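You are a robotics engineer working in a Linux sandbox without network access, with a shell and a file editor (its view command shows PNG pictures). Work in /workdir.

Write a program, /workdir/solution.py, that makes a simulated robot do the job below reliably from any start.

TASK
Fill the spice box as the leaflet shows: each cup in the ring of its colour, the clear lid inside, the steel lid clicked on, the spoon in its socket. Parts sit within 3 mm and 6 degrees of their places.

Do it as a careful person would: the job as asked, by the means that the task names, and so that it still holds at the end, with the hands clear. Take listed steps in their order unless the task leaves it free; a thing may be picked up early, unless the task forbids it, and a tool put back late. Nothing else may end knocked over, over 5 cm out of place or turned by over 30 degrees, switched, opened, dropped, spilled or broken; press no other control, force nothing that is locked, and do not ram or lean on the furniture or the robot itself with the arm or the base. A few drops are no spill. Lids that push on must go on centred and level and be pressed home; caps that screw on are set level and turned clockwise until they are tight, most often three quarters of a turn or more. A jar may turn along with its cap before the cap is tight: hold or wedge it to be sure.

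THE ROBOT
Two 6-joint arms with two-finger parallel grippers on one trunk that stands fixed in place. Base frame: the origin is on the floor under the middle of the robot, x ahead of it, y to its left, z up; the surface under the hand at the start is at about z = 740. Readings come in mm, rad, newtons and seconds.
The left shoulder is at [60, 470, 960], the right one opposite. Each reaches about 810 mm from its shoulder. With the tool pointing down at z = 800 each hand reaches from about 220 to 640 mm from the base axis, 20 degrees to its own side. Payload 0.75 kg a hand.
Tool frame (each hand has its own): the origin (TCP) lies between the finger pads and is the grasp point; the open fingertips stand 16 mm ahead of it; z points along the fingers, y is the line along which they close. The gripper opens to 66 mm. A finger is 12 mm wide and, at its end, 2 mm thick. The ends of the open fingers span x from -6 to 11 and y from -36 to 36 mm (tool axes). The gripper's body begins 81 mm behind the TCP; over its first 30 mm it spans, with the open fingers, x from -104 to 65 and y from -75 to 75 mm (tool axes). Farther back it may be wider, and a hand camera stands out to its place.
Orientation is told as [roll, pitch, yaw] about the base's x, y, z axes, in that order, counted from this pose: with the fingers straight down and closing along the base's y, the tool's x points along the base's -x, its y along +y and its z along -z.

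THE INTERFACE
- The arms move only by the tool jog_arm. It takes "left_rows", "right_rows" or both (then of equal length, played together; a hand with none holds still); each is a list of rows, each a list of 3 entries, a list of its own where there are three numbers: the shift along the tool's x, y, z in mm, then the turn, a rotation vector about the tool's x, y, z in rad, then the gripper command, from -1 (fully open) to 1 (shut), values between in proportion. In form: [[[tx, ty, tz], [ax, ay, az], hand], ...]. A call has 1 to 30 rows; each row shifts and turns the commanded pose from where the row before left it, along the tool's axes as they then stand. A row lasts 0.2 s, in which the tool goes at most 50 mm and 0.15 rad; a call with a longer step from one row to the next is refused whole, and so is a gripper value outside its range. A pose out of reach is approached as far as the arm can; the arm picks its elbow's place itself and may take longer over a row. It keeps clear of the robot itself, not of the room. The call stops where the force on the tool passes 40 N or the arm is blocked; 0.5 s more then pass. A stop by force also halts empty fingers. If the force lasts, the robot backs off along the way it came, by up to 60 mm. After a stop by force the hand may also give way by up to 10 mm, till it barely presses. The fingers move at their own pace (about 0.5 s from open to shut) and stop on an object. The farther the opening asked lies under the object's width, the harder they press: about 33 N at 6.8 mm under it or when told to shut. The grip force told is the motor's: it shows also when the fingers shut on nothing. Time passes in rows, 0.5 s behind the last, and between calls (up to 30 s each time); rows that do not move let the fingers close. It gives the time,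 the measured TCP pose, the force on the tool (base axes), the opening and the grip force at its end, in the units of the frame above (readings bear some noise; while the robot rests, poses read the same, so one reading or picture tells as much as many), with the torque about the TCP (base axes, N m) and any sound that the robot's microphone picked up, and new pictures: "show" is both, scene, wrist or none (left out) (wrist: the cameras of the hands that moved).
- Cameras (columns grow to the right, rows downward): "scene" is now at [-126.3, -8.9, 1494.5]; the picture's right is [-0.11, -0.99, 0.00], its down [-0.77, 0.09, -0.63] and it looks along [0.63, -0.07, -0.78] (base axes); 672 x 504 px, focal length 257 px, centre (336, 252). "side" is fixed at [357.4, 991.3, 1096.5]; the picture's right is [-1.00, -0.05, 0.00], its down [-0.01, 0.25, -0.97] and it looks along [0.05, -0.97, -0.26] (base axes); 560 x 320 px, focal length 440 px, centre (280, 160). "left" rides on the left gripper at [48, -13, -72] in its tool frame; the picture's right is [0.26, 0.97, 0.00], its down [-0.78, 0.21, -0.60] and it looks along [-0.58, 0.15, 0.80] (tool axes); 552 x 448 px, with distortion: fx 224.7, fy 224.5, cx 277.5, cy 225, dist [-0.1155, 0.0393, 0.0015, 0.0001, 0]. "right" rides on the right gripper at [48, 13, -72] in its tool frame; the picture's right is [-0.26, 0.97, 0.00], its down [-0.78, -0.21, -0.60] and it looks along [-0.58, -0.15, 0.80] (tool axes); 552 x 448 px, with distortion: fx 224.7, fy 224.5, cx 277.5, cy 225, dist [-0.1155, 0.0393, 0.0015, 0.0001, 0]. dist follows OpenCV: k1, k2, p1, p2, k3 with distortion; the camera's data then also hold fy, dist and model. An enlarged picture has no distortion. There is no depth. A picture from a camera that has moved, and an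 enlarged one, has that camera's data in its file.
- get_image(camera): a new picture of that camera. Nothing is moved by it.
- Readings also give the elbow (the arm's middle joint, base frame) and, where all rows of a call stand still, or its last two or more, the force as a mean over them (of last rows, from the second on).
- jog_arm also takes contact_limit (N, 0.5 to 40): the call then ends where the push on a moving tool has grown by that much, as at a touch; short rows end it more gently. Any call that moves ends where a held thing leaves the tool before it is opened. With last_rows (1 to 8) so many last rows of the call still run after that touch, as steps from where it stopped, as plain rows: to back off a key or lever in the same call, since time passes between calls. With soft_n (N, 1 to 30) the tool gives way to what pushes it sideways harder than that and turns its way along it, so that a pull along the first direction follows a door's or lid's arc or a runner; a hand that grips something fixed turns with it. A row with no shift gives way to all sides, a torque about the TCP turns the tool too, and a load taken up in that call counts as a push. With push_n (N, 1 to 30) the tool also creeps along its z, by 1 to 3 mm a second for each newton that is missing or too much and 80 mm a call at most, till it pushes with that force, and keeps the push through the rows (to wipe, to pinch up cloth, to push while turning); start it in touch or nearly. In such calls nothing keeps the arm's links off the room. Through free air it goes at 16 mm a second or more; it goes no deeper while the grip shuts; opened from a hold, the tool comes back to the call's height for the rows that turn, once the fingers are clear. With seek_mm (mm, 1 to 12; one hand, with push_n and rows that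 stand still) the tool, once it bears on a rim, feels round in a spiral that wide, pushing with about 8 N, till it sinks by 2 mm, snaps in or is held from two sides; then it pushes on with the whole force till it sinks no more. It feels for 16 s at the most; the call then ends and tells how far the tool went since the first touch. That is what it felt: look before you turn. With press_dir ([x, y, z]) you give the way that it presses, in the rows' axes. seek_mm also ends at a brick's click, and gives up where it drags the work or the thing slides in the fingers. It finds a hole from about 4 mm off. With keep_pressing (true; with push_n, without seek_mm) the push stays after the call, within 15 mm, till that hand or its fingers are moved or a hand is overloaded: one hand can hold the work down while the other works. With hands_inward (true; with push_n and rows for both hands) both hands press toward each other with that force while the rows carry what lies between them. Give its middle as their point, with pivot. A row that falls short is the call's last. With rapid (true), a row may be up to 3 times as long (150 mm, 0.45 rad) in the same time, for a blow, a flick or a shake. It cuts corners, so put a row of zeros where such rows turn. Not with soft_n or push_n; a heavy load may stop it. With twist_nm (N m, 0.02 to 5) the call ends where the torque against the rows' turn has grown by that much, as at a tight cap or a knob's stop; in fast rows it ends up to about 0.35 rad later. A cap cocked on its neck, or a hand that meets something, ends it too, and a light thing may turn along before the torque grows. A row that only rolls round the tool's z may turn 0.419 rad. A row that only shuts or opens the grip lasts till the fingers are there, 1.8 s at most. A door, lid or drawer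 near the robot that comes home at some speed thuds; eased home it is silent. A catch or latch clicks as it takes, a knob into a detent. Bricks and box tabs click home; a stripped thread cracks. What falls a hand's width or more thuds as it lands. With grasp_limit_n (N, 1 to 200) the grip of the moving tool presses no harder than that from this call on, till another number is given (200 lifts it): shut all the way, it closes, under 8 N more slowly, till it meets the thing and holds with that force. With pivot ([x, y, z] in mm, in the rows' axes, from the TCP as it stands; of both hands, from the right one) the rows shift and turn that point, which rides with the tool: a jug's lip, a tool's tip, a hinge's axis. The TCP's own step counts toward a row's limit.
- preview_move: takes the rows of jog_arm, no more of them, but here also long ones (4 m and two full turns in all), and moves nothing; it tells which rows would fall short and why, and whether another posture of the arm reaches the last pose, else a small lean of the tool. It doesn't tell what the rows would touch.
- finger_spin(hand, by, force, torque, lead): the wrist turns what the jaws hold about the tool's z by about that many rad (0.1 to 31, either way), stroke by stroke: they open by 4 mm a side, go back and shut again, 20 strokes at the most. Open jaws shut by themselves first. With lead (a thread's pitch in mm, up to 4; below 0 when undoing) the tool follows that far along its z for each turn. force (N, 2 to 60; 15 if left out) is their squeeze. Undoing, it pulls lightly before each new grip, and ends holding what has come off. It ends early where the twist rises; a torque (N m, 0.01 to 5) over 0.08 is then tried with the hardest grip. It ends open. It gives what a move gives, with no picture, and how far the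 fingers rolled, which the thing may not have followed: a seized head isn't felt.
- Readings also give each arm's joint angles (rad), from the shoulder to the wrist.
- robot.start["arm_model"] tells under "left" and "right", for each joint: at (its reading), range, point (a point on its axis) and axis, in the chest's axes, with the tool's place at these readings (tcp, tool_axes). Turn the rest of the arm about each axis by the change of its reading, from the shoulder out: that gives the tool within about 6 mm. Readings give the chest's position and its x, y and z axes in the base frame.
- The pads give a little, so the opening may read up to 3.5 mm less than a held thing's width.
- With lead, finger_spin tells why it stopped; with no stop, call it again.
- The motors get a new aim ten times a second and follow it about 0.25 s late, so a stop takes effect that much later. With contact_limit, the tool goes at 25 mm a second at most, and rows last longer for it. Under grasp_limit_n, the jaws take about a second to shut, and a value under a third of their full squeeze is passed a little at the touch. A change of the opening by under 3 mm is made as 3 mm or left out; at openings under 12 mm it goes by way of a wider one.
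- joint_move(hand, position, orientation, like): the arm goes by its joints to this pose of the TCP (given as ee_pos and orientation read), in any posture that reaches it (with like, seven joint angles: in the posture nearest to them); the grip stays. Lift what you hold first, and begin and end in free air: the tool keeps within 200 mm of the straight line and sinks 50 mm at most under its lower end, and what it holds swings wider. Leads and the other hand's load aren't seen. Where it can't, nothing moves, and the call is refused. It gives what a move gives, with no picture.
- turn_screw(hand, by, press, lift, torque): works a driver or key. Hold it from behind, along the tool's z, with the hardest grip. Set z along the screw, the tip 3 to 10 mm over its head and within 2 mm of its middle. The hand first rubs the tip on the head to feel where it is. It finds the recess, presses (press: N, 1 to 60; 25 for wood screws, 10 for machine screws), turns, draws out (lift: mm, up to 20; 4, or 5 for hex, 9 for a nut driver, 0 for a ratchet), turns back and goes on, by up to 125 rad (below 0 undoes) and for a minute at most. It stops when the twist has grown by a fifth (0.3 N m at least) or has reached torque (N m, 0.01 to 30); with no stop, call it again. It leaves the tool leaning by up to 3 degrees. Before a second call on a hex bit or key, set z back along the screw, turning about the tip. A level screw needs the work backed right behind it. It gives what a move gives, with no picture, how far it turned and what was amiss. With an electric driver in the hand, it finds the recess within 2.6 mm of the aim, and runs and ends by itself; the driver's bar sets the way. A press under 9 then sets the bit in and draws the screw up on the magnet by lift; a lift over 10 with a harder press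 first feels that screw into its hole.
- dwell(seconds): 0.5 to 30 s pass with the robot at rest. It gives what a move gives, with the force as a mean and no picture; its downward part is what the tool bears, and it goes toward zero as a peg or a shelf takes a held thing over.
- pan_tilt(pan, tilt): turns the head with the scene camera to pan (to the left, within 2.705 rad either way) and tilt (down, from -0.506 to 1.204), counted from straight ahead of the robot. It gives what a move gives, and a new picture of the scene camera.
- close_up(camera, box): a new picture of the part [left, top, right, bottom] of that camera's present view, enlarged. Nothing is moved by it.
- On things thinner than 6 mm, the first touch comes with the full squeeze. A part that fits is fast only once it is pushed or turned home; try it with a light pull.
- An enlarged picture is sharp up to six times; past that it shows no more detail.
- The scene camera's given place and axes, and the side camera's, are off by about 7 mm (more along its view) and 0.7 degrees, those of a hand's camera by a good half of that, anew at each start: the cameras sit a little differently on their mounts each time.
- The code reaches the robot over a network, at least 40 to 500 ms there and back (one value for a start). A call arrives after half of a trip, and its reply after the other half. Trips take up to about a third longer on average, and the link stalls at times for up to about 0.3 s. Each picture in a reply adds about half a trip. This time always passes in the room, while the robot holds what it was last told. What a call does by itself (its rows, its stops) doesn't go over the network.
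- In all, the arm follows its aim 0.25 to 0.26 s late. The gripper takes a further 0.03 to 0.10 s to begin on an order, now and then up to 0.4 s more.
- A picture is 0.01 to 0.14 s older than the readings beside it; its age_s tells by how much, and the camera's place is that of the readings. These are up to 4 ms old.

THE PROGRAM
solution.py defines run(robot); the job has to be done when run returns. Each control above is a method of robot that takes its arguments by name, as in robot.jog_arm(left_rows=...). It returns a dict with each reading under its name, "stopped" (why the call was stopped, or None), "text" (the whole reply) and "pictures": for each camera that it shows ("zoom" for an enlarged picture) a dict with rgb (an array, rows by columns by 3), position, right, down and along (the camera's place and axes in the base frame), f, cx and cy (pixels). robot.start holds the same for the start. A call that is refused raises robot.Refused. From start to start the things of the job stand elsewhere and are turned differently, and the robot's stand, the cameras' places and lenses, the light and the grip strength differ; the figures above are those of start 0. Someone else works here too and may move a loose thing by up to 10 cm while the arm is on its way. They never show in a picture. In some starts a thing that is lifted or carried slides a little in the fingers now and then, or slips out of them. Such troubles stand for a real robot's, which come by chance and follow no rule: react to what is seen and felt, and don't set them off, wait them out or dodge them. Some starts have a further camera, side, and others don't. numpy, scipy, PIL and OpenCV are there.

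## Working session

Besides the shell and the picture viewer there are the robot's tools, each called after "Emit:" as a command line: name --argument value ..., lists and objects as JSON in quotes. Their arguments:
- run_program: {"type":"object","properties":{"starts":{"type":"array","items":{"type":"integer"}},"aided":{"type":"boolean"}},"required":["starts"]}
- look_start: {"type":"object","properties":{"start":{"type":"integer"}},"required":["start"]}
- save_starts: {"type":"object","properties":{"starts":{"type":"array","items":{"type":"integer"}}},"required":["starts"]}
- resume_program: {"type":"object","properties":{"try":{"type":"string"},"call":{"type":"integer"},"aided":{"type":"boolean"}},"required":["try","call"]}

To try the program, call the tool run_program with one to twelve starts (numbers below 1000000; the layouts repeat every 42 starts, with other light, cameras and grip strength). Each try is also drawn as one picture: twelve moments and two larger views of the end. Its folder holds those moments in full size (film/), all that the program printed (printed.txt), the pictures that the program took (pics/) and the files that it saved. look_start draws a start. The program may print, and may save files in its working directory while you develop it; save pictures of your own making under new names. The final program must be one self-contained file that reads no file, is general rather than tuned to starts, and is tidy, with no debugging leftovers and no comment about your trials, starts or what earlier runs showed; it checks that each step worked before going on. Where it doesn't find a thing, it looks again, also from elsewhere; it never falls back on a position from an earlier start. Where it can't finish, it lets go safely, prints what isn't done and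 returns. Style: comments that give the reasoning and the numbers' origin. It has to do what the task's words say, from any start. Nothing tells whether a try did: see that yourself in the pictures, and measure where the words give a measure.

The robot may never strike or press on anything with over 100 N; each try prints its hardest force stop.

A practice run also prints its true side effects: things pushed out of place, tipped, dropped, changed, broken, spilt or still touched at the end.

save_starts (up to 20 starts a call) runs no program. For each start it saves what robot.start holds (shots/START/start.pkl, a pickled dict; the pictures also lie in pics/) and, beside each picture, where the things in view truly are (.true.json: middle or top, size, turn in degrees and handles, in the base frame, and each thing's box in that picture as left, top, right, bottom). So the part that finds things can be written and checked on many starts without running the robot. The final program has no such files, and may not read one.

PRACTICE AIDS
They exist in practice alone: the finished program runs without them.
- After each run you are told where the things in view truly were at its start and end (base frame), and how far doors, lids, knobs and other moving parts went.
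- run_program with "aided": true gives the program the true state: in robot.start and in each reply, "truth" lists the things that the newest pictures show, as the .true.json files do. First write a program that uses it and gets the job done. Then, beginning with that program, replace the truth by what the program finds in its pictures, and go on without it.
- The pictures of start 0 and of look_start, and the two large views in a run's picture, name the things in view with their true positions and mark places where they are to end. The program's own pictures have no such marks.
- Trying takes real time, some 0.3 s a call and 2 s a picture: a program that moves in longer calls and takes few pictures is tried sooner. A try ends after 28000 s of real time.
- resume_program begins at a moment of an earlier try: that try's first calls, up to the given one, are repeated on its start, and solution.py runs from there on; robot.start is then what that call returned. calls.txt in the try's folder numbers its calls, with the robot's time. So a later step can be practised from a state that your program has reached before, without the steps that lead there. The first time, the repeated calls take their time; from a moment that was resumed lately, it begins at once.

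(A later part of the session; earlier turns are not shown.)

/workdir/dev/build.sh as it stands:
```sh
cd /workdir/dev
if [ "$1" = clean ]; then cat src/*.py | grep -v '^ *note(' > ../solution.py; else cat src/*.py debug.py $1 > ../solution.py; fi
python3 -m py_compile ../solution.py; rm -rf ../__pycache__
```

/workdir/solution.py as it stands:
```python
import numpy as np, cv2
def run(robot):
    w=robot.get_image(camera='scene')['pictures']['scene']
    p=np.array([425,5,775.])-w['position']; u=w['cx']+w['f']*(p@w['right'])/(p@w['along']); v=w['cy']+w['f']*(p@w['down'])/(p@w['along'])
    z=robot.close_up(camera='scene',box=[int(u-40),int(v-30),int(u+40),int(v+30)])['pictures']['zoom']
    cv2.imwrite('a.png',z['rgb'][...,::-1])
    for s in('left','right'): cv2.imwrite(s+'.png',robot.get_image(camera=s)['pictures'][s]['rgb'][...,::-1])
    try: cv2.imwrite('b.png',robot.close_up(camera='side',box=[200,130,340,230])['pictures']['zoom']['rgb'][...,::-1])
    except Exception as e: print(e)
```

View /workdir/dev/m.png

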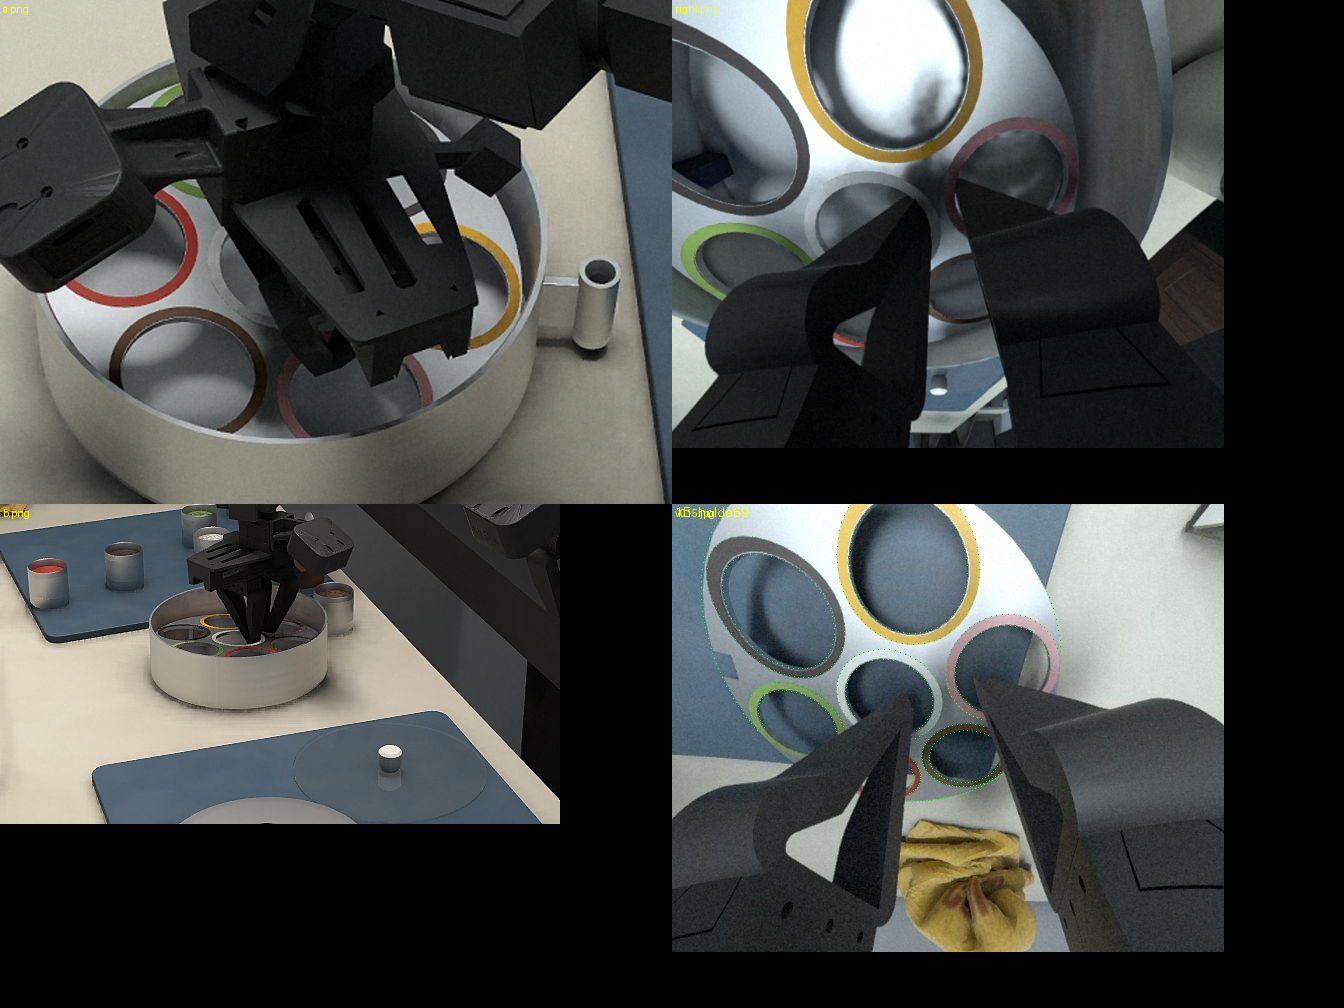

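```bash
cd /workdir/dev && sh build.sh && wc -l src/*.py debug.py
```

```text
  140 src/10_geom.py
   78 src/20_shape.py
   90 src/25_things.py
  150 src/30_fit.py
  267 src/40_world.py
  172 src/50_survey.py
  146 src/60_arm.py
  268 src/70_plan.py
  392 src/80_job.py
  107 debug.py
 1810 total
```

```bash
cd /workdir/dev && cat src/10_geom.py src/20_shape.py src/25_things.py
```

```text
import contextlib
import copy
from collections import Counter, namedtuple

import cv2
import numpy as np
from scipy.spatial import ConvexHull
from scipy.spatial.transform import Rotation

# Lengths are in mm and angles in rad. A pose is a 4 x 4 matrix; a small change of a pose is six
# numbers in the pose's own axes, a shift and then a rotation vector.
DEG = np.pi / 180
UP = np.array([0.0, 0.0, 1.0])
RNG = np.random.default_rng(0)
inv, norm = np.linalg.inv, np.linalg.norm


class Trouble(Exception):
    """A step did not work out; the text says what was seen or felt."""


# ---------------------------------------------------------------------------------- geometry

def rot_x(a):
    return np.array([[1, 0, 0], [0, np.cos(a), -np.sin(a)], [0, np.sin(a), np.cos(a)]])


def rot_y(a):
    return np.array([[np.cos(a), 0, np.sin(a)], [0, 1, 0], [-np.sin(a), 0, np.cos(a)]])


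def rot_z(a):
    return np.array([[np.cos(a), -np.sin(a), 0], [np.sin(a), np.cos(a), 0], [0, 0, 1]])


def turn(vector):
    return Rotation.from_rotvec(vector).as_matrix()


def turn_of(R):
    return cv2.Rodrigues(np.ascontiguousarray(R[:3, :3]))[0].ravel()


def pose(p=(0, 0, 0), R=None):
    T = np.eye(4)
    T[:3, 3] = p
    if R is not None:
        T[:3, :3] = R
    return T


def nudged(T, d):
    return T @ pose(d[:3], turn(d[3:]))


def between(A, B):
    """The change that nudges A into B."""
    D = inv(A) @ B
    return np.r_[D[:3, 3], turn_of(D)]


def shifted(T, v):
    return pose(T[:3, 3] + v, T[:3, :3])


def apply(T, points):
    return np.asarray(points, float) @ T[:3, :3].T + T[:3, 3]


def unit(v):
    return v / (norm(v, axis=-1, keepdims=True) + 1e-12)


def heading(a):
    return np.stack([np.cos(a), np.sin(a), np.zeros_like(a)], -1)


def wrap(a):
    return (a + np.pi) % (2 * np.pi) - np.pi


def yaw_of(T):
    return np.arctan2(T[1, 0] - T[0, 1], T[0, 0] + T[1, 1])


def tilt_of(T):
    return np.arccos(np.clip(T[2, 2], -1, 1))


def upright(p, yaw=0.0):
    return pose(p, rot_z(yaw))


# -------------------------------------------------------------------------------- kinematics

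# From the arm model in robot.start, which is the same for both arms: waist, shoulder, elbow,
# forearm roll, wrist pitch, hand roll. The upper arm is cranked by 60 mm over its 300 mm.
SHOULDER = {"left": np.array([60.0, 470.0, 960.0]), "right": np.array([60.0, -470.0, 960.0])}
UPPER_ARM, FOREARM, HAND, CRANK = np.hypot(300, 60), 300.0, 199.7, np.arctan2(60, 300)
FLANGE = np.array([[0, 0, 1.0], [0, 1, 0], [-1, 0, 0]])
DOWN = np.diag([-1.0, 1.0, -1.0])
STRETCH = 594.0      # farthest use of the 606 mm from shoulder to wrist; the elbow needs some bend
# N m for each radian that a joint lies off its command, from the force readings while pressing.
STIFFNESS = np.array([43, 265, 227, 78, 37, 10.4])
DRIFT = 0.0005       # change of a joint's offset over a move of 300 mm


def forward(side, q):
    a, b = q[1] + CRANK, q[1] + q[2] - np.pi / 2
    wrist = rot_z(q[0]) @ [UPPER_ARM * np.sin(a) + FOREARM * np.cos(b), 0,
                           UPPER_ARM * np.cos(a) - FOREARM * np.sin(b)]
    R = rot_z(q[0]) @ rot_y(b) @ rot_x(q[3]) @ rot_y(q[4]) @ rot_x(q[5]) @ FLANGE
    return pose(SHOULDER[side] + wrist + HAND * R[:, 2], R)


def wrist_of(side, T):
    return T[:3, 3] - HAND * T[:3, 2] - SHOULDER[side]


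def joints(side, T):
    """Joint angles with the elbow up; a pose out of reach gives the stretched arm."""
    w = wrist_of(side, T)
    r, d = np.hypot(w[0], w[1]), min(norm(w), UPPER_ARM + FOREARM - 0.01)
    waist = np.arctan2(w[1], w[0])
    a = np.arctan2(r, w[2]) - np.arccos((UPPER_ARM ** 2 + d * d - FOREARM ** 2) / (2 * UPPER_ARM * d))
    b = np.arctan2(UPPER_ARM * np.cos(a) - w[2], r - UPPER_ARM * np.sin(a))
    M = (rot_z(waist) @ rot_y(b)).T @ T[:3, :3] @ FLANGE.T
    return np.array([waist, a - CRANK, b + np.pi / 2 - a + CRANK, np.arctan2(M[1, 0], -M[2, 0]),
                     np.arccos(np.clip(M[0, 0], -1, 1)), np.arctan2(M[0, 1], M[0, 2])])


def tool_axes(yaw, lean=0.0):
    """Fingers down, turned by yaw; a positive lean swings their tips away from the camera."""
    return rot_z(yaw) @ rot_y(-lean) @ DOWN


def read_pose(reply, side):
    R = Rotation.from_euler("xyz", reply[side + "_orientation"]).as_matrix() @ DOWN
    return pose(reply[side + "_ee_pos"], R)


# ------------------------------------------------------------------------------------ shapes

class Shape:
    """What a thing shows to a camera, in its own axes (z up, origin under its middle).

    rims (x, y, z, r) and lines (from, to) are edges. walls (x, y, r, z0, z1) are tubes, which give
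    an outline and hide what is behind them. Plates (x, y, z, r) and blocks (corner points) only hide, and
    domes (centre, r, x0), the parts of balls past x0, only give an outline. tints (points, colour) are
    patches of known colour. `faint` is for a thing that can be seen through.
    """

    def __init__(self, rims=(), lines=(), walls=(), plates=(), blocks=(), domes=(), tints=(), faint=False):
        self.domes, self.faint = list(domes), faint
        self.rims, self.lines, self.walls, self.plates = list(rims), list(lines), list(walls), list(plates)
        self.blocks = [ConvexHull(b).equations for b in blocks]
        self.spots = np.array([p for points, _ in tints for p in points], float)
        self.colours = np.array([colour for points, colour in tints for _ in points])

    def edges(self, eye, step):
        """Points about `step` apart on the edges as seen from `eye`, and the edges' directions."""
        points, along, lines = [], [], list(self.lines)
        for x, y, z, r in self.rims:
            a = np.linspace(0, 2 * np.pi, int(np.clip(2 * np.pi * r / step, 12, 240)), endpoint=False)
            points.append([x, y, z] + r * heading(a))
            along.append(heading(a + np.pi / 2))
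        for x, y, r, z0, z1 in self.walls:
            away = np.hypot(eye[0] - x, eye[1] - y)
            for hand in (-1, 1) if away > 1.15 * r else ():
                foot = [x, y, 0] + r * heading(np.arctan2(eye[1] - y, eye[0] - x) + hand * np.arccos(r / away))
                lines.append((foot + z0 * UP, foot + z1 * UP))
        for centre, r, x0 in self.domes:
            axes = np.linalg.svd([eye - centre])[2][[1, 2, 0]]
            a = np.arange(0, 2 * np.pi, step / r)
            ring = centre + r * heading(a) @ axes + (eye - centre) * (r / norm(eye - centre)) ** 2
            points.append(ring[ring[:, 0] > x0])
            along.append((heading(a + np.pi / 2) @ axes)[ring[:, 0] > x0])
        for a, b in np.array(lines, float):
            n = int(np.clip(norm(b - a) / step, 2, 80))
            points.append(a + (np.arange(n)[:, None] + 0.5) / n * (b - a))
            along.append(np.tile(unit(b - a), (n, 1)))
        return np.vstack(points), np.vstack(along)

    def hides(self, points, eye):
        """Which points are out of the eye's sight behind this shape."""
        ray, hidden = unit(eye - points), np.zeros(len(points), bool)
        for x, y, r, z0, z1 in self.walls:
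            # The tube is taken 0.2 mm slimmer so that it does not hide its own outline.
            rel, a = points[:, :2] - [x, y], (ray[:, :2] ** 2).sum(1) + 1e-12
            b = (rel * ray[:, :2]).sum(1) / a
            root = b * b - ((rel ** 2).sum(1) - (r - 0.2) ** 2) / a
            for hand in (-1, 1):
                s = hand * np.sqrt(np.abs(root)) - b
                z = points[:, 2] + s * ray[:, 2]
                hidden |= (root > 0) & (s > 1.5) & (z > z0) & (z < z1)
        for x, y, z, r in self.plates:
            s = (z - points[:, 2]) / (ray[:, 2] + 1e-12)
            hidden |= (s > 0.3) & (norm(points[:, :2] + s[:, None] * ray[:, :2] - [x, y], axis=1) < r)
        for faces in self.blocks:
            closing = ray @ faces[:, :3].T + 1e-12
            s = -(points @ faces[:, :3].T + faces[:, 3]) / closing
            enter = np.where(closing < 0, s, 0.5).max(1, initial=0.5)
            leave = np.where(closing > 0, s, np.inf).min(1)
            hidden |= enter < np.minimum(leave, norm(eye - points, axis=1))
        return hidden


def brick(xs, ys, zs):
    return [(x, y, z) for x in xs for y in ys for z in zs]


def loop(corners):
    return list(zip(corners, corners[1:] + corners[:1]))


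def around(centre, r, n=6):
    return np.asarray(centre, float) + r * heading(np.arange(n) * 2 * np.pi / n)


# The sizes below were measured by fitting these very shapes to enlarged pictures from several sides.
# A colour is the logarithm of red, green and blue over those of the table top in the same picture
# of the head camera, which takes out brightness and colour cast.
TABLE = 740.0          # height of the table top, as given
BOARD_TOP = 9.0        # the two boards on which the parts are laid out
BOARD_HALF = np.array([165.0, 155.0])

# The box: its x axis points at the blue key, and the spoon's socket stands off its -y side.
BOX_OUT, BOX_IN, BOX_TOP, BOX_FLOOR = 87.0, 84.9, 56.0, 4.4
SOCKET_Y, SOCKET_TOP = -106.4, 40.6
BOX = Shape(
    rims=[(0, 0, BOX_TOP, BOX_OUT), (0, 0, BOX_TOP, BOX_IN), (0, 0, BOX_FLOOR, BOX_IN), (0, 0, 0, BOX_OUT),
          (0, SOCKET_Y, SOCKET_TOP, 6.45), (0, SOCKET_Y, SOCKET_TOP, 4.3), (0, SOCKET_Y, 5.8, 6.45)],
    lines=loop([(78, -5, BOX_FLOOR), (78, -5, 39.8), (78, 0, 48.5), (78, 5, 39.8), (78, 5, BOX_FLOOR)]),
    walls=[(0, 0, BOX_OUT, 0, BOX_TOP), (0, SOCKET_Y, 6.45, 5.8, SOCKET_TOP)],
    plates=[(0, 0, BOX_FLOOR - 0.1, BOX_OUT)],
    tints=[([(78, 0, z) for z in (28, 33, 38)], (-1.89, -1.56, -0.94))])

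# The holder: its x axis points at the notch. The rings are listed in the leaflet's order of filling.
HOLDER_TOP, RING_PITCH = 20.0, 56.0
RINGS = {"salt": np.zeros(3)}
RINGS.update((name, RING_PITCH * heading(a * DEG)) for name, a in (
    ("fennel", 30), ("mustard", -30), ("chilli", 90), ("turmeric", -90), ("rock salt", -150), ("cumin", 150)))
RING_COLOURS = {"salt": (0.17, 0.20, 0.27), "fennel": (-0.36, -0.19, -0.53), "mustard": (-1.08, -1.07, -0.98),
                "chilli": (-0.22, -0.84, -0.81), "turmeric": (0.05, -0.13, -0.66),
                "rock salt": (0.07, -0.12, -0.01), "cumin": (-0.59, -0.75, -0.81)}
HOLDER = Shape(
    rims=[(0, 0, HOLDER_TOP, 83)] + [(x, y, HOLDER_TOP, r) for x, y, _ in RINGS.values() for r in (21.6, 26)],
    plates=[(0, 0, HOLDER_TOP - 0.1, 83)],
    tints=[(around(RINGS[name] + HOLDER_TOP * UP, 23.8), colour) for name, colour in RING_COLOURS.items()])

# A cup: rim, surface of the spice, and the upper edge of the chamfer round its foot.
CUP_RADIUS, CUP_FOOT, CUP_TOP, SPICE_TOP = 21.0, 17.5, 43.0, 34.3
SPICE_COLOURS = {"salt": (0.03, 0.06, 0.12), "fennel": (-0.55, -0.36, -0.84), "mustard": (-1.03, -1.08, -1.01),
                 "chilli": (-0.07, -0.99, -1.06), "turmeric": (0.02, -0.25, -1.34),
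                 "rock salt": (-0.01, -0.28, -0.18), "cumin": (-0.63, -0.85, -1.0)}


def cup_shape(colour):
    return Shape(rims=[(0, 0, CUP_TOP, 20.3), (0, 0, SPICE_TOP, 19.5), (0, 0, 3.8, CUP_RADIUS)],
                 walls=[(0, 0, CUP_RADIUS, 3.8, CUP_TOP - 1)],
                 plates=[(0, 0, SPICE_TOP - 0.1, CUP_RADIUS), (0, 0, 3.8, CUP_RADIUS - 0.5)],
                 tints=[(around(SPICE_TOP * UP, r), colour) for r in (6, 13)])


# Of the clear lid only the knob hides anything. The steel lid is a drum on a wider skirt.
CLEAR_LID = Shape(rims=[(0, 0, 1.6, 83), (0, 0, 6.5, 10), (0, 0, 18.7, 10), (0, 0, 21, 8)],
                  walls=[(0, 0, 10, 6.5, 18.7)], plates=[(0, 0, 18.7, 10)],
                  tints=[(around(21 * UP, 4), (0.24, 0.26, 0.31))], faint=True)
STEEL_LID = Shape(
    rims=[(0, 0, 3, 91), (0, 0, 11.2, 91), (0, 0, 11.2, 81), (0, 0, 26.5, 81),
          (0, 0, 33, 12.8), (0, 0, 47.1, 12.8), (0, 0, 49, 10.9)],
    walls=[(0, 0, 91, 3, 11.2), (0, 0, 81, 11.2, 26.5), (0, 0, 12.8, 33, 47.1)],
    plates=[(0, 0, 11.1, 91), (0, 0, 26.5, 81), (0, 0, 47.1, 12.8)],
    tints=[(around(49 * UP, 6), (-1.28, -1.29, -1.25))])

# The spoon stands on the tip of its handle, with the hollow of its bowl toward -x, in a wooden block.
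BOWL = [(-2.7, 12 * np.cos(a), 71 + 12 * np.sin(a)) for a in np.arange(20) * np.pi / 10]
SPOON = Shape(lines=loop(BOWL), rims=[(0, 0, 1.5, 2.6)], walls=[(0, 0, 3, 2, 58)],
              domes=[(np.array([-13.3, 0, 71]), 16, -2.7)],
              blocks=[[(x, y * s, 71 + (z - 71) * s) for x, s in ((-2.3, 0.9), (0.8, 0.55), (2.2, 0)) for _, y, z in BOWL]])
BLOCK = Shape(lines=loop([(-15, -15, 22), (15, -15, 22), (15, 15, 22), (-15, 15, 22)])
              + loop([(-15, -15, 0), (15, -15, 0), (15, 15, 0), (-15, 15, 0)])
              + [((x, y, 0), (x, y, 22)) for x in (-15, 15) for y in (-15, 15)],
              rims=[(0, 0, 22, 4)], blocks=[brick((-14.8, 14.8), (-14.8, 14.8), (0, 21.9))],
              tints=[(brick((-10, 10), (-10, 10), (22,)), (-0.49, -0.75, -0.9))])
BOARD = Shape(lines=loop([(x * BOARD_HALF[0], y * BOARD_HALF[1], BOARD_TOP)
                          for x, y in ((-1, -1), (1, -1), (1, 1), (-1, 1))]),
              tints=[(brick((-152, -50, 50, 152), (-142, -50, 50, 142), (BOARD_TOP,)), (-0.92, -0.68, -0.46))])


def finger_section(opening, z, hand, margin=0.0):
    """Corners of a finger's cross-section at tool height z: it widens from a 9 x 2 mm tip at z = 16."""
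    d = 17 - z
    front, back = 7.4 + 0.205 * d + margin, -1.7 - 0.351 * d - margin
    inner, outer = opening / 2 - 0.15 + 0.095 * d - margin, opening / 2 + 1.64 + 0.428 * d + margin
    return [(x, hand * y, z + margin) for x, y in ((front, inner), (front, outer), (back, outer), (back, inner))]


def fingers(opening):
    """The fingers' outline as a hand's camera sees it, and what they and their knuckles hide."""
    lines, blocks = [], []
    for hand in (-1, 1):
        tip, root = finger_section(opening, 16.1, hand), finger_section(opening, -14, hand)
        lines += [(tip[1], root[1]), (tip[0], tip[3]), (tip[3], root[3])]
        blocks.append(finger_section(opening, 16.1, hand, 1.0) + finger_section(opening, -45, hand, 1.0))
        blocks.append(brick((-26, 32), (hand * (opening / 2 + 3), hand * (opening / 2 + 32)), (-82, -36)))
    return Shape(lines=lines), Shape(blocks=blocks)
```

```bash
cd /workdir/dev && cat src/30_fit.py src/40_world.py
```

```text
# ---------------------------------------------------------------- fitting a shape to a picture

# A fitted pose in the camera's axes; the information and the pull (information times offset) that the
# picture alone gives about it; and the share of the shape's edge points that lie on edges of the picture.
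Sighting = namedtuple("Sighting", "pose info pull share")


class View:
    """A picture with its lens. Camera axes: x right, y down, z along the view."""

    def __init__(self, picture, arm=None):
        self.arm = arm      # the arm that carries the camera; None for the head
        u, _, vt = np.linalg.svd(np.array([picture["right"], picture["down"], picture["along"]]).T)
        self.told = pose(picture["position"], u @ vt)
        self.focal = np.array([picture["f"], picture.get("fy", picture["f"])])
        self.centre = np.array([picture["cx"], picture["cy"]]) - 0.5
        self.lens = picture.get("dist")
        self.rgb = picture["rgb"].astype(np.float32) / 255
        self.size = np.array(self.rgb.shape[1::-1])
        # The square root evens out the grain and lets edges in the shade count as much as lit ones.
        self.image = cv2.GaussianBlur(np.sqrt(self.rgb + 0.01), (0, 0), 0.7)
        self.field, self.grain = edge_field(self.image)

    def softened(self):
        """The picture with most of its grain blurred away, so that faint edges stand out."""
        soft = copy.copy(self)
        soft.image, soft.grain = cv2.GaussianBlur(self.image, (0, 0), 1.1), 0.35 * self.grain
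        return soft

    def pixels(self, X):
        """Where points, given in the camera's axes, lie in the picture."""
        x, y = (np.clip(X[..., k] / np.maximum(X[..., 2], 1), -3, 3) for k in (0, 1))
        if self.lens is not None:
            k1, k2, p1, p2, k3 = self.lens
            r = x * x + y * y
            g = 1 + r * (k1 + r * (k2 + r * k3))
            x, y = x * g + 2 * p1 * x * y + p2 * (r + 2 * x * x), y * g + p1 * (r + 2 * y * y) + 2 * p2 * x * y
        return np.stack([x, y], -1) * self.focal + self.centre

    def inside(self, uv, margin=3):
        return ((uv > margin) & (uv < self.size - 1 - margin)).all(-1)

    def linearised(self, C, points, along):
        """For a thing at C: its edge points' pixels, their normals, and pixels per change of C."""
        X = apply(C, points)
        uv = self.pixels(X)
        tangent = unit(self.pixels(X + 0.05 * along @ C[:3, :3].T) - uv)
        normal = tangent[:, ::-1] * [1, -1]
        slope = np.stack([((self.pixels(X + 0.01 * C[:3, k]) - uv) * normal).sum(1) for k in range(3)], 1) / 0.01
        return uv, normal, np.c_[slope, np.cross(points, slope)]

    def peaks(self, uv, normal, reach):
        """The four strongest edges across each point: their offsets in pixels and weights (0 to 1)."""
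        t = np.arange(-reach - 1, reach + 1.01, 0.5)
        across = uv[:, None] + t[:, None] * normal[:, None]
        tangent = normal[:, None, ::-1] * [1, -1]
        profile = np.mean([sample(self.image, across + k * tangent) for k in (-1.5, 0, 1.5)], 0)
        g = norm(profile[:, 2:] - profile[:, :-2], axis=2)
        a, b, c = g[:, :-2], g[:, 1:-1], g[:, 2:]
        where = t[2:-2] + 0.25 * (a - c) / np.minimum(a - 2 * b + c, -1e-9)
        strength = np.where((b >= a) & (b > c), b, 0)
        best = np.argsort(-strength, 1)[:, :4]
        strength = np.take_along_axis(strength, best, 1)
        return np.take_along_axis(where, best, 1), strength ** 2 / (strength ** 2 + self.grain ** 2)


def sample(image, uv):
    return cv2.remap(image, uv.astype(np.float32), None, cv2.INTER_LINEAR, borderMode=cv2.BORDER_REPLICATE)


def edge_field(image):
    """Edge directions as double-angle vectors, so that polarity drops out and speckle averages away.

    Their length saturates at edges well above the grain, which is returned too.
    """
    gx, gy = (cv2.Sobel(image, cv2.CV_32F, k, 1 - k, scale=1 / 8) for k in (1, 0))
    xx, xy, yy = (gx * gx).sum(2), (gx * gy).sum(2), (gy * gy).sum(2)
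    grain = max(0.009, 2.0 * float(np.sqrt(np.median(xx + yy))))
    return np.dstack([xx - yy, 2 * xy]) / (xx + yy + 4 * grain ** 2)[..., None], grain


def doubled(normal):
    return np.stack([normal[:, 0] ** 2 - normal[:, 1] ** 2, 2 * normal[:, 0] * normal[:, 1]], 1)


def draws(cov, n):
    w, v = np.linalg.eigh(cov)
    return RNG.normal(size=(n, 6)) @ (v * np.sqrt(np.maximum(w, 0))).T


def search(view, C, prior, points, along):
    """Bring a rough pose within a few pixels: try many, on less and less blurred edges."""
    keep = RNG.permutation(len(points))[:160]
    points, along = points[keep], along[keep]
    _, normal, J = view.linearised(C, points, along)
    stiff, soft = J.T @ J / len(J), inv(prior)
    spread = np.sqrt(np.trace(stiff @ prior))
    if spread < 2.5:
        return C
    tried = draws(prior * 1.7, 2500)
    for blur in [b for b in (9, 9, 5, 5, 2.5, 2.5, 1.3) if b < max(0.6 * spread, 2.6)]:
        moved = points @ turn(tried[:, 3:]).transpose(0, 2, 1) + tried[:, None, :3]
        uv = view.pixels(apply(C, moved))
        match = (sample(cv2.GaussianBlur(view.field, (0, 0), blur), uv) * doubled(normal)).sum(2)
        score = (match * view.inside(uv)).mean(1)
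        score = score / max(score.max(), 1e-9) - 0.008 * ((tried @ soft) * tried).sum(1)
        best = tried[np.argsort(-score)[:50]]
        tried = np.r_[best, np.repeat(best, 20, 0) + draws(inv(3 * soft + 8 * stiff / blur ** 2), 1000)]
    return nudged(C, best[0])


def refine(view, expected, prior, C, points, along, reach):
    """Lock the edges on. Rims lie close beside each other, so this starts from many poses."""
    uv, normal, J = view.linearised(C, points, along)
    where, weight = view.peaks(uv, normal, reach)
    # An edge is on the shape within 0.7 px, or 0.35 mm from close by, where the shapes' faults show.
    close = max(0.7, 0.35 * np.median(view.focal[0] / apply(C, points)[:, 2]))
    # Neighbouring points share their errors, so a picture counts as 40 points at the most.
    worth = min(1, 40 / len(J)) / (0.43 * close) ** 2
    soft, back = inv(prior), between(C, expected)
    d = np.r_[np.zeros((1, 6)), draws(inv(soft + 30 * J.T @ J / len(J) / reach ** 2), 80)]
    for width in np.r_[np.linspace(max(0.35 * reach, close), close, 5), close, close, close]:
        like = weight * np.exp(-0.5 * ((d @ J.T)[..., None] - where) ** 2 / width ** 2)
        pick = like.argmax(2)
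        like, aim = like.max(2), where[np.arange(len(J)), pick]
        info = worth * (like[:, None] * J.T) @ J
        pull = worth * (like * aim) @ J
        d = np.linalg.solve(info + soft, (pull + soft @ back)[..., None])[..., 0]
    best = np.argmax(worth * close ** 2 * like.sum(1) - 0.5 * (((d - back) @ soft) * (d - back)).sum(1))
    return Sighting(nudged(C, d[best]), info[best], pull[best] - info[best] @ d[best], like[best].mean())


def fit(view, expected, prior, visible):
    """Find a thing that is expected at a pose in the camera's axes, with covariance `prior`.

    visible(C) gives its edge points in sight. Returns a Sighting, or None if too little is in sight.
    """
    C = expected
    for reach in (None, 6, 3):
        points, along = visible(C)
        if len(points) < 20:
            return None
        if reach is None:
            C = search(view, C, prior, points, along)
        else:
            seen = refine(view, expected, prior, C, points, along, reach)
            C = seen.pose
    return seen



# ------------------------------------------------------------- what is believed about the scene

# What no calibration explains (lens, rounding, the picture's age) is new in every picture.
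SHAKE = [0.15, 0.15, 0.3, 0.0007, 0.0007, 0.0007]


class Belief:
    """One Kalman filter over named blocks, each a pose or a vector of six numbers."""

    def __init__(self):
        self.value, self.rows, self.cov = {}, {}, np.zeros((0, 0))

    def put(self, name, value, spread):
        """Start a block afresh; spread is its covariance or its six standard deviations."""
        if name not in self.rows:
            self.rows[name] = np.arange(6) + len(self.cov)
            self.cov = np.pad(self.cov, (0, 6))
        self.value[name] = value
        self.cov[self.rows[name]] = self.cov[:, self.rows[name]] = 0
        self.loosen(name, spread)

    def loosen(self, name, spread):
        self.cov[np.ix_(self.rows[name], self.rows[name])] += spread if np.ndim(spread) == 2 else np.diag(spread) ** 2

    def changed(self, change, names):
        value = dict(self.value)
        for name in names:
            d = change[self.rows[name]]
            value[name] = nudged(value[name], d) if value[name].ndim == 2 else value[name] + d
        return value

    def slope(self, model, names, change):
        """The pose that `model` gives after a change of the state, and its derivative by the state."""
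        value = self.changed(change, names)
        T, H = model(value), np.zeros((6, len(self.cov)))
        for name in names:
            for row in self.rows[name]:
                step = change.copy()
                step[row] += 1e-4
                H[:, row] = between(T, model({**value, name: self.changed(step, [name])[name]})) / 1e-4
        return T, H

    def predict(self, model, names):
        T, H = self.slope(model, names, np.zeros(len(self.cov)))
        return T, H @ self.cov @ H.T

    def update(self, model, names, seen, info, pull):
        """Take in a sighting. It is linearised twice because the first errors are several degrees."""
        change = np.zeros(len(self.cov))
        for _ in range(2):
            T, H = self.slope(model, names, change)
            gain = self.cov @ H.T @ inv(np.eye(6) + info @ H @ self.cov @ H.T)
            change = gain @ (pull - info @ (between(seen, T) - H @ change))
        self.value = self.changed(change, self.rows)
        self.cov = self.cov - gain @ info @ H @ self.cov
        self.cov = (self.cov + self.cov.T) / 2


class Thing:
    """A thing of the job. Its pose is kept relative to its parent: a hand, another thing or nothing.

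    solids (x, y, r, height) are what a hand has to keep clear of. `sure` is the share of its edge
    points that has to lie on edges of a picture for it to count as seen there. It stands level on a
    board if its middle is `base` or more inside the board's edge. `turns` says that its yaw matters.
    """

    def __init__(self, name, shape, solids, sure, base, turns=False):
        self.name, self.shape, self.solids, self.sure, self.base = name, shape, solids, sure, base
        self.turns, self.parent, self.known = turns, None, False
        self.radius, self.height = (solids[0][2], max(s[3] for s in solids)) if solids else (0, 0)
        self.middle = self.height / 2 * UP

    def spread(self, across, height, tilt, yaw, T=np.eye(4), pivot=(0, 0, 0)):
        """A covariance for its pose T if it tips about `pivot`; a round thing's yaw is left out."""
        cov = np.diag([across, across, height, tilt, tilt, max(yaw * self.turns, 1e-3)]) ** 2
        cov[:3, :3] = T[:3, :3].T @ cov[:3, :3] @ T[:3, :3]
        lever = np.eye(6)
        lever[:3, 3:] = np.cross(pivot, np.eye(3)).T
        return lever @ cov @ lever.T

    def play(self, share=1.0):
        """How far it can shift where it is seated. The spoon can lean by 5 degrees, in block or socket."""
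        if self.shape is SPOON:
            return self.spread(0.4, 0.3, 0.05 * share, 0.03 * share, pivot=13 * UP)
        return self.spread(0.7 * share, 0.5, 0.005 * share, 0.02 * share)


class World:
    """The things, the errors of arms and cameras, and the looking that keeps them up to date.

    The readings come from the motors, and the true hand lies up to 6 degrees from them. Six joint
    offsets an arm and the camera's place on the hand explain that to within a millimetre, so they
    are estimated along with the things from every picture.
    """

    def __init__(self, robot):
        self.robot, self.belief, self.arms = robot, Belief(), {}
        self.belief.put("scene", pose(), [7, 7, 10, 0.7 * DEG, 0.7 * DEG, 0.7 * DEG])
        self.belief.put("shake", pose(), SHAKE)
        self.box = Thing("box", BOX, [(0, 0, BOX_OUT, BOX_TOP), (0, SOCKET_Y, 7, SOCKET_TOP)], 0.45, 25, True)
        self.holder = Thing("holder", HOLDER, [(0, 0, 83, HOLDER_TOP)], 0.45, 80, True)
        self.cups = [Thing(name, cup_shape(SPICE_COLOURS[name]), [(0, 0, CUP_RADIUS, CUP_TOP)], 0.42, 12)
                     for name in RINGS]
        self.clear_lid = Thing("clear lid", CLEAR_LID, [(0, 0, 83, 3), (0, 0, 10, 21)], 0.45, 25)
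        self.steel_lid = Thing("steel lid", STEEL_LID, [(0, 0, 91, 11), (0, 0, 81, 29), (0, 0, 13, 49)], 0.45, 25)
        self.spoon = Thing("spoon", SPOON, [(0, 0, 12, 83)], 0.45, 0, True)
        self.block = Thing("spoon block", BLOCK, [(0, 0, 20, 22)], 0.5, 0, True)
        self.boards = [Thing(side + " board", BOARD, [], 0.55, 0, True) for side in ("right", "left")]
        self.things = [*self.boards, self.box, self.holder, self.steel_lid, self.clear_lid, self.block,
                       *self.cups, self.spoon]
        self.table_edge, self.heard = None, ""

    # Poses, as functions of the filter's values.

    def chain(self, thing):
        """A thing and all that it rides on."""
        return [] if thing is None else [thing] + self.chain(thing.parent)

    def at(self, thing, value=None):
        value = value or self.belief.value
        if isinstance(thing, Arm):
            return forward(thing.name, thing.q + value[thing.name])
        return value[thing.name] if thing.parent is None else self.at(thing.parent, value) @ value[thing.name]

    def camera(self, view, value=None):
        value = value or self.belief.value
        if view.arm is None:
            return view.told @ value["scene"] @ value["shake"]
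        return self.at(view.arm, value) @ value[view.arm.mount] @ value["shake"]

    def settle(self, thing, T, spread, parent=None):
        """From now on the thing is at T relative to `parent`."""
        thing.parent, thing.known = parent, True
        self.belief.put(thing.name, T, spread)

    def lose(self, thing):
        """The thing is not where it was believed to be; that place is kept as a hint."""
        self.settle(thing, self.at(thing), np.ones(6))
        thing.known = False

    def others(self, *but):
        return [t for t in self.things if t not in but and all(link.known for link in self.chain(t))]

    def riders(self, thing):
        """The shapes of what rides on a thing, with their poses in its axes."""
        return [(t.shape, inv(self.at(thing)) @ self.at(t)) for t in self.things if thing in self.chain(t)[1:]]

    def inside_boards(self, points):
        """How far points lie inside the edge of a board, seen from above; negative beside the boards."""
        depths = [(BOARD_HALF - np.abs(apply(inv(self.at(b)), points)[..., :2])).min(-1)
                  for b in self.boards if b.known]
        return np.max(depths, 0) if depths else -np.inf

    def back_edge(self):
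        """The x at which the boards end. Some 60 mm behind it stands the leaflet."""
        return max([self.at(b)[0, 3] + BOARD_HALF[0] for b in self.boards if b.known], default=700)

    def rest(self, thing, p):
        """What a thing with its middle over p rests on: its height, and the doubt in that and in the tilt."""
        if thing in self.boards:
            return TABLE, 0.5, 0.002
        for other in self.others(thing, self.spoon, *self.boards):
            overlap = thing.radius + other.radius - norm(p[:2] - self.at(other)[:2, 3])
            if thing is not self.box and other.parent is None and overlap > 9:
                return self.at(other)[2, 3] + 0.45 * other.height, 0.3 * other.height, 0.2
        depth = self.inside_boards(p)
        if depth > thing.base or depth < -thing.radius - 3:
            return TABLE + BOARD_TOP * (depth > 0), 0.5, 0.002
        # Across a board's edge a cup leans by 20 degrees, a wide part by 5.
        return TABLE + BOARD_TOP * (0.9 if depth > 20 else 0.5), 5, 0.2 if thing.radius < 30 else 0.07

    # Pictures.

    def picture(self, arm=None, box=None):
        """A picture from a hand or from the head, enlarged if a box is given."""
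        name = arm.name if arm else "scene"
        if box is None:
            view = View(self.robot.get_image(camera=name)["pictures"][name], arm)
        else:
            view = View(self.robot.close_up(camera=name, box=[int(v) for v in box])["pictures"]["zoom"], arm)
        if arm:
            arm.q = joints(arm.name, view.told @ inv(arm.told_mount))
        self.belief.put("shake", pose(), SHAKE)
        return view

    def enlarged(self, wide, p, times):
        """A new picture of the part of a camera's whole view that lies round the point p."""
        half = wide.size / times / 2
        middle = np.clip(wide.pixels(apply(inv(self.camera(wide)), p)), half, wide.size - half)
        return self.picture(wide.arm, np.r_[middle - half, middle + half])

    def in_sight(self, view, thing, T, points, camera):
        """Which points of a thing at T no other thing and no finger hides from the camera."""
        points, eye, free = apply(T, points), camera[:3, 3], np.ones(len(points), bool)
        screens = [(t.shape, self.at(t)) for t in self.others() if thing not in self.chain(t)]
        screens += [(shape, T @ place) for shape, place in self.riders(thing)]
        if view.arm:
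            screens.append((fingers(view.arm.opening)[1], camera @ inv(self.belief.value[view.arm.mount])))
        elif isinstance(thing.parent, Arm):
            screens.append((fingers(thing.parent.opening)[1], self.at(thing.parent)))
        for shape, place in screens:
            free &= ~shape.hides(apply(inv(place), points), apply(inv(place), eye))
        return free

    def visible(self, view, thing, C, camera):
        """Edge points, some 4 px apart, of a thing at C in the camera's axes that the picture can show."""
        eye = inv(C)[:3, 3]
        points, along = thing.shape.edges(eye, 4 * norm(eye) / view.focal[0])
        X = apply(C, points)
        keep = view.inside(view.pixels(X)) & (X[:, 2] > 20) & ~thing.shape.hides(points, eye)
        keep &= self.in_sight(view, thing, camera @ C, points, camera)
        return points[keep], along[keep]

    def model(self, view, thing):
        names = ["shake"] + ([view.arm.name, view.arm.mount] if view.arm else ["scene"])
        names += [link.name for link in self.chain(thing) if link.name not in names]
        return lambda value: inv(self.camera(view, value)) @ self.at(thing, value), names

    def match(self, view, thing, place, expected, prior):
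        """Fit a thing to a picture. Unless a hand holds it, what hides it is judged with it at `place`."""
        held = isinstance(thing.parent, Arm)
        return fit(view.softened() if thing.shape.faint else view, expected, prior,
                   lambda C: self.visible(view, thing, C, place @ inv(expected if held else C)))

    def observe(self, view, thing, slack=None, news_only=False):
        """Look for a thing in a picture and learn from it: True, False, or None if it is out of sight.

        With a slack, the thing may have shifted that much; this is believed if it fits clearly better.
        `news_only` is for a view that was had before, whose errors must not be counted twice.
        """
        expected, prior = self.belief.predict(*self.model(view, thing))
        seen = self.match(view, thing, self.at(thing), expected, prior)
        if seen is None:
            return None
        moved = slack is not None and self.match(view, thing, self.at(thing), expected, prior + slack)
        if moved and moved.share > max(seen.share + 0.07, thing.sure):
            self.belief.loosen(thing.name, slack)
            self.take_in(view, thing, moved)
            return True
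        if seen.share > thing.sure and not news_only:
            self.take_in(view, thing, seen)
        return bool(seen.share > thing.sure)

    def take_in(self, view, thing, seen):
        """Learn from a fit, allowing for edges that lie a quarter pixel or 0.1 mm off the shape's."""
        eye, size = inv(seen.pose)[:3, 3], thing.radius or BOARD_HALF[0]
        fault = np.hypot(0.1, 0.25 * norm(eye) / view.focal[0])
        floor = np.diag([1, 1, 1, size ** -2, size ** -2, size ** -2]) * fault ** 2
        floor[:3, :3] += np.outer(eye, eye) * (fault / size) ** 2      # distance is judged by size
        keep = inv(np.eye(6) + seen.info @ floor)
        self.belief.update(*self.model(view, thing), seen.pose, keep @ seen.info, keep @ seen.pull)

    def find_fingers(self, arm):
        """The fingers' outline tells where the camera truly sits on the hand."""
        view = self.picture(arm)
        outline = fingers(arm.opening)[0].edges(None, 1.2)

        def model(value):
            return inv(value[arm.mount] @ value["shake"])

        names = [arm.mount, "shake"]
        seen = fit(view, *self.belief.predict(model, names), lambda C: outline)
        if seen.share > 0.6:
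            self.belief.update(model, names, seen.pose, seen.info, seen.pull)
        return seen.share > 0.6
```

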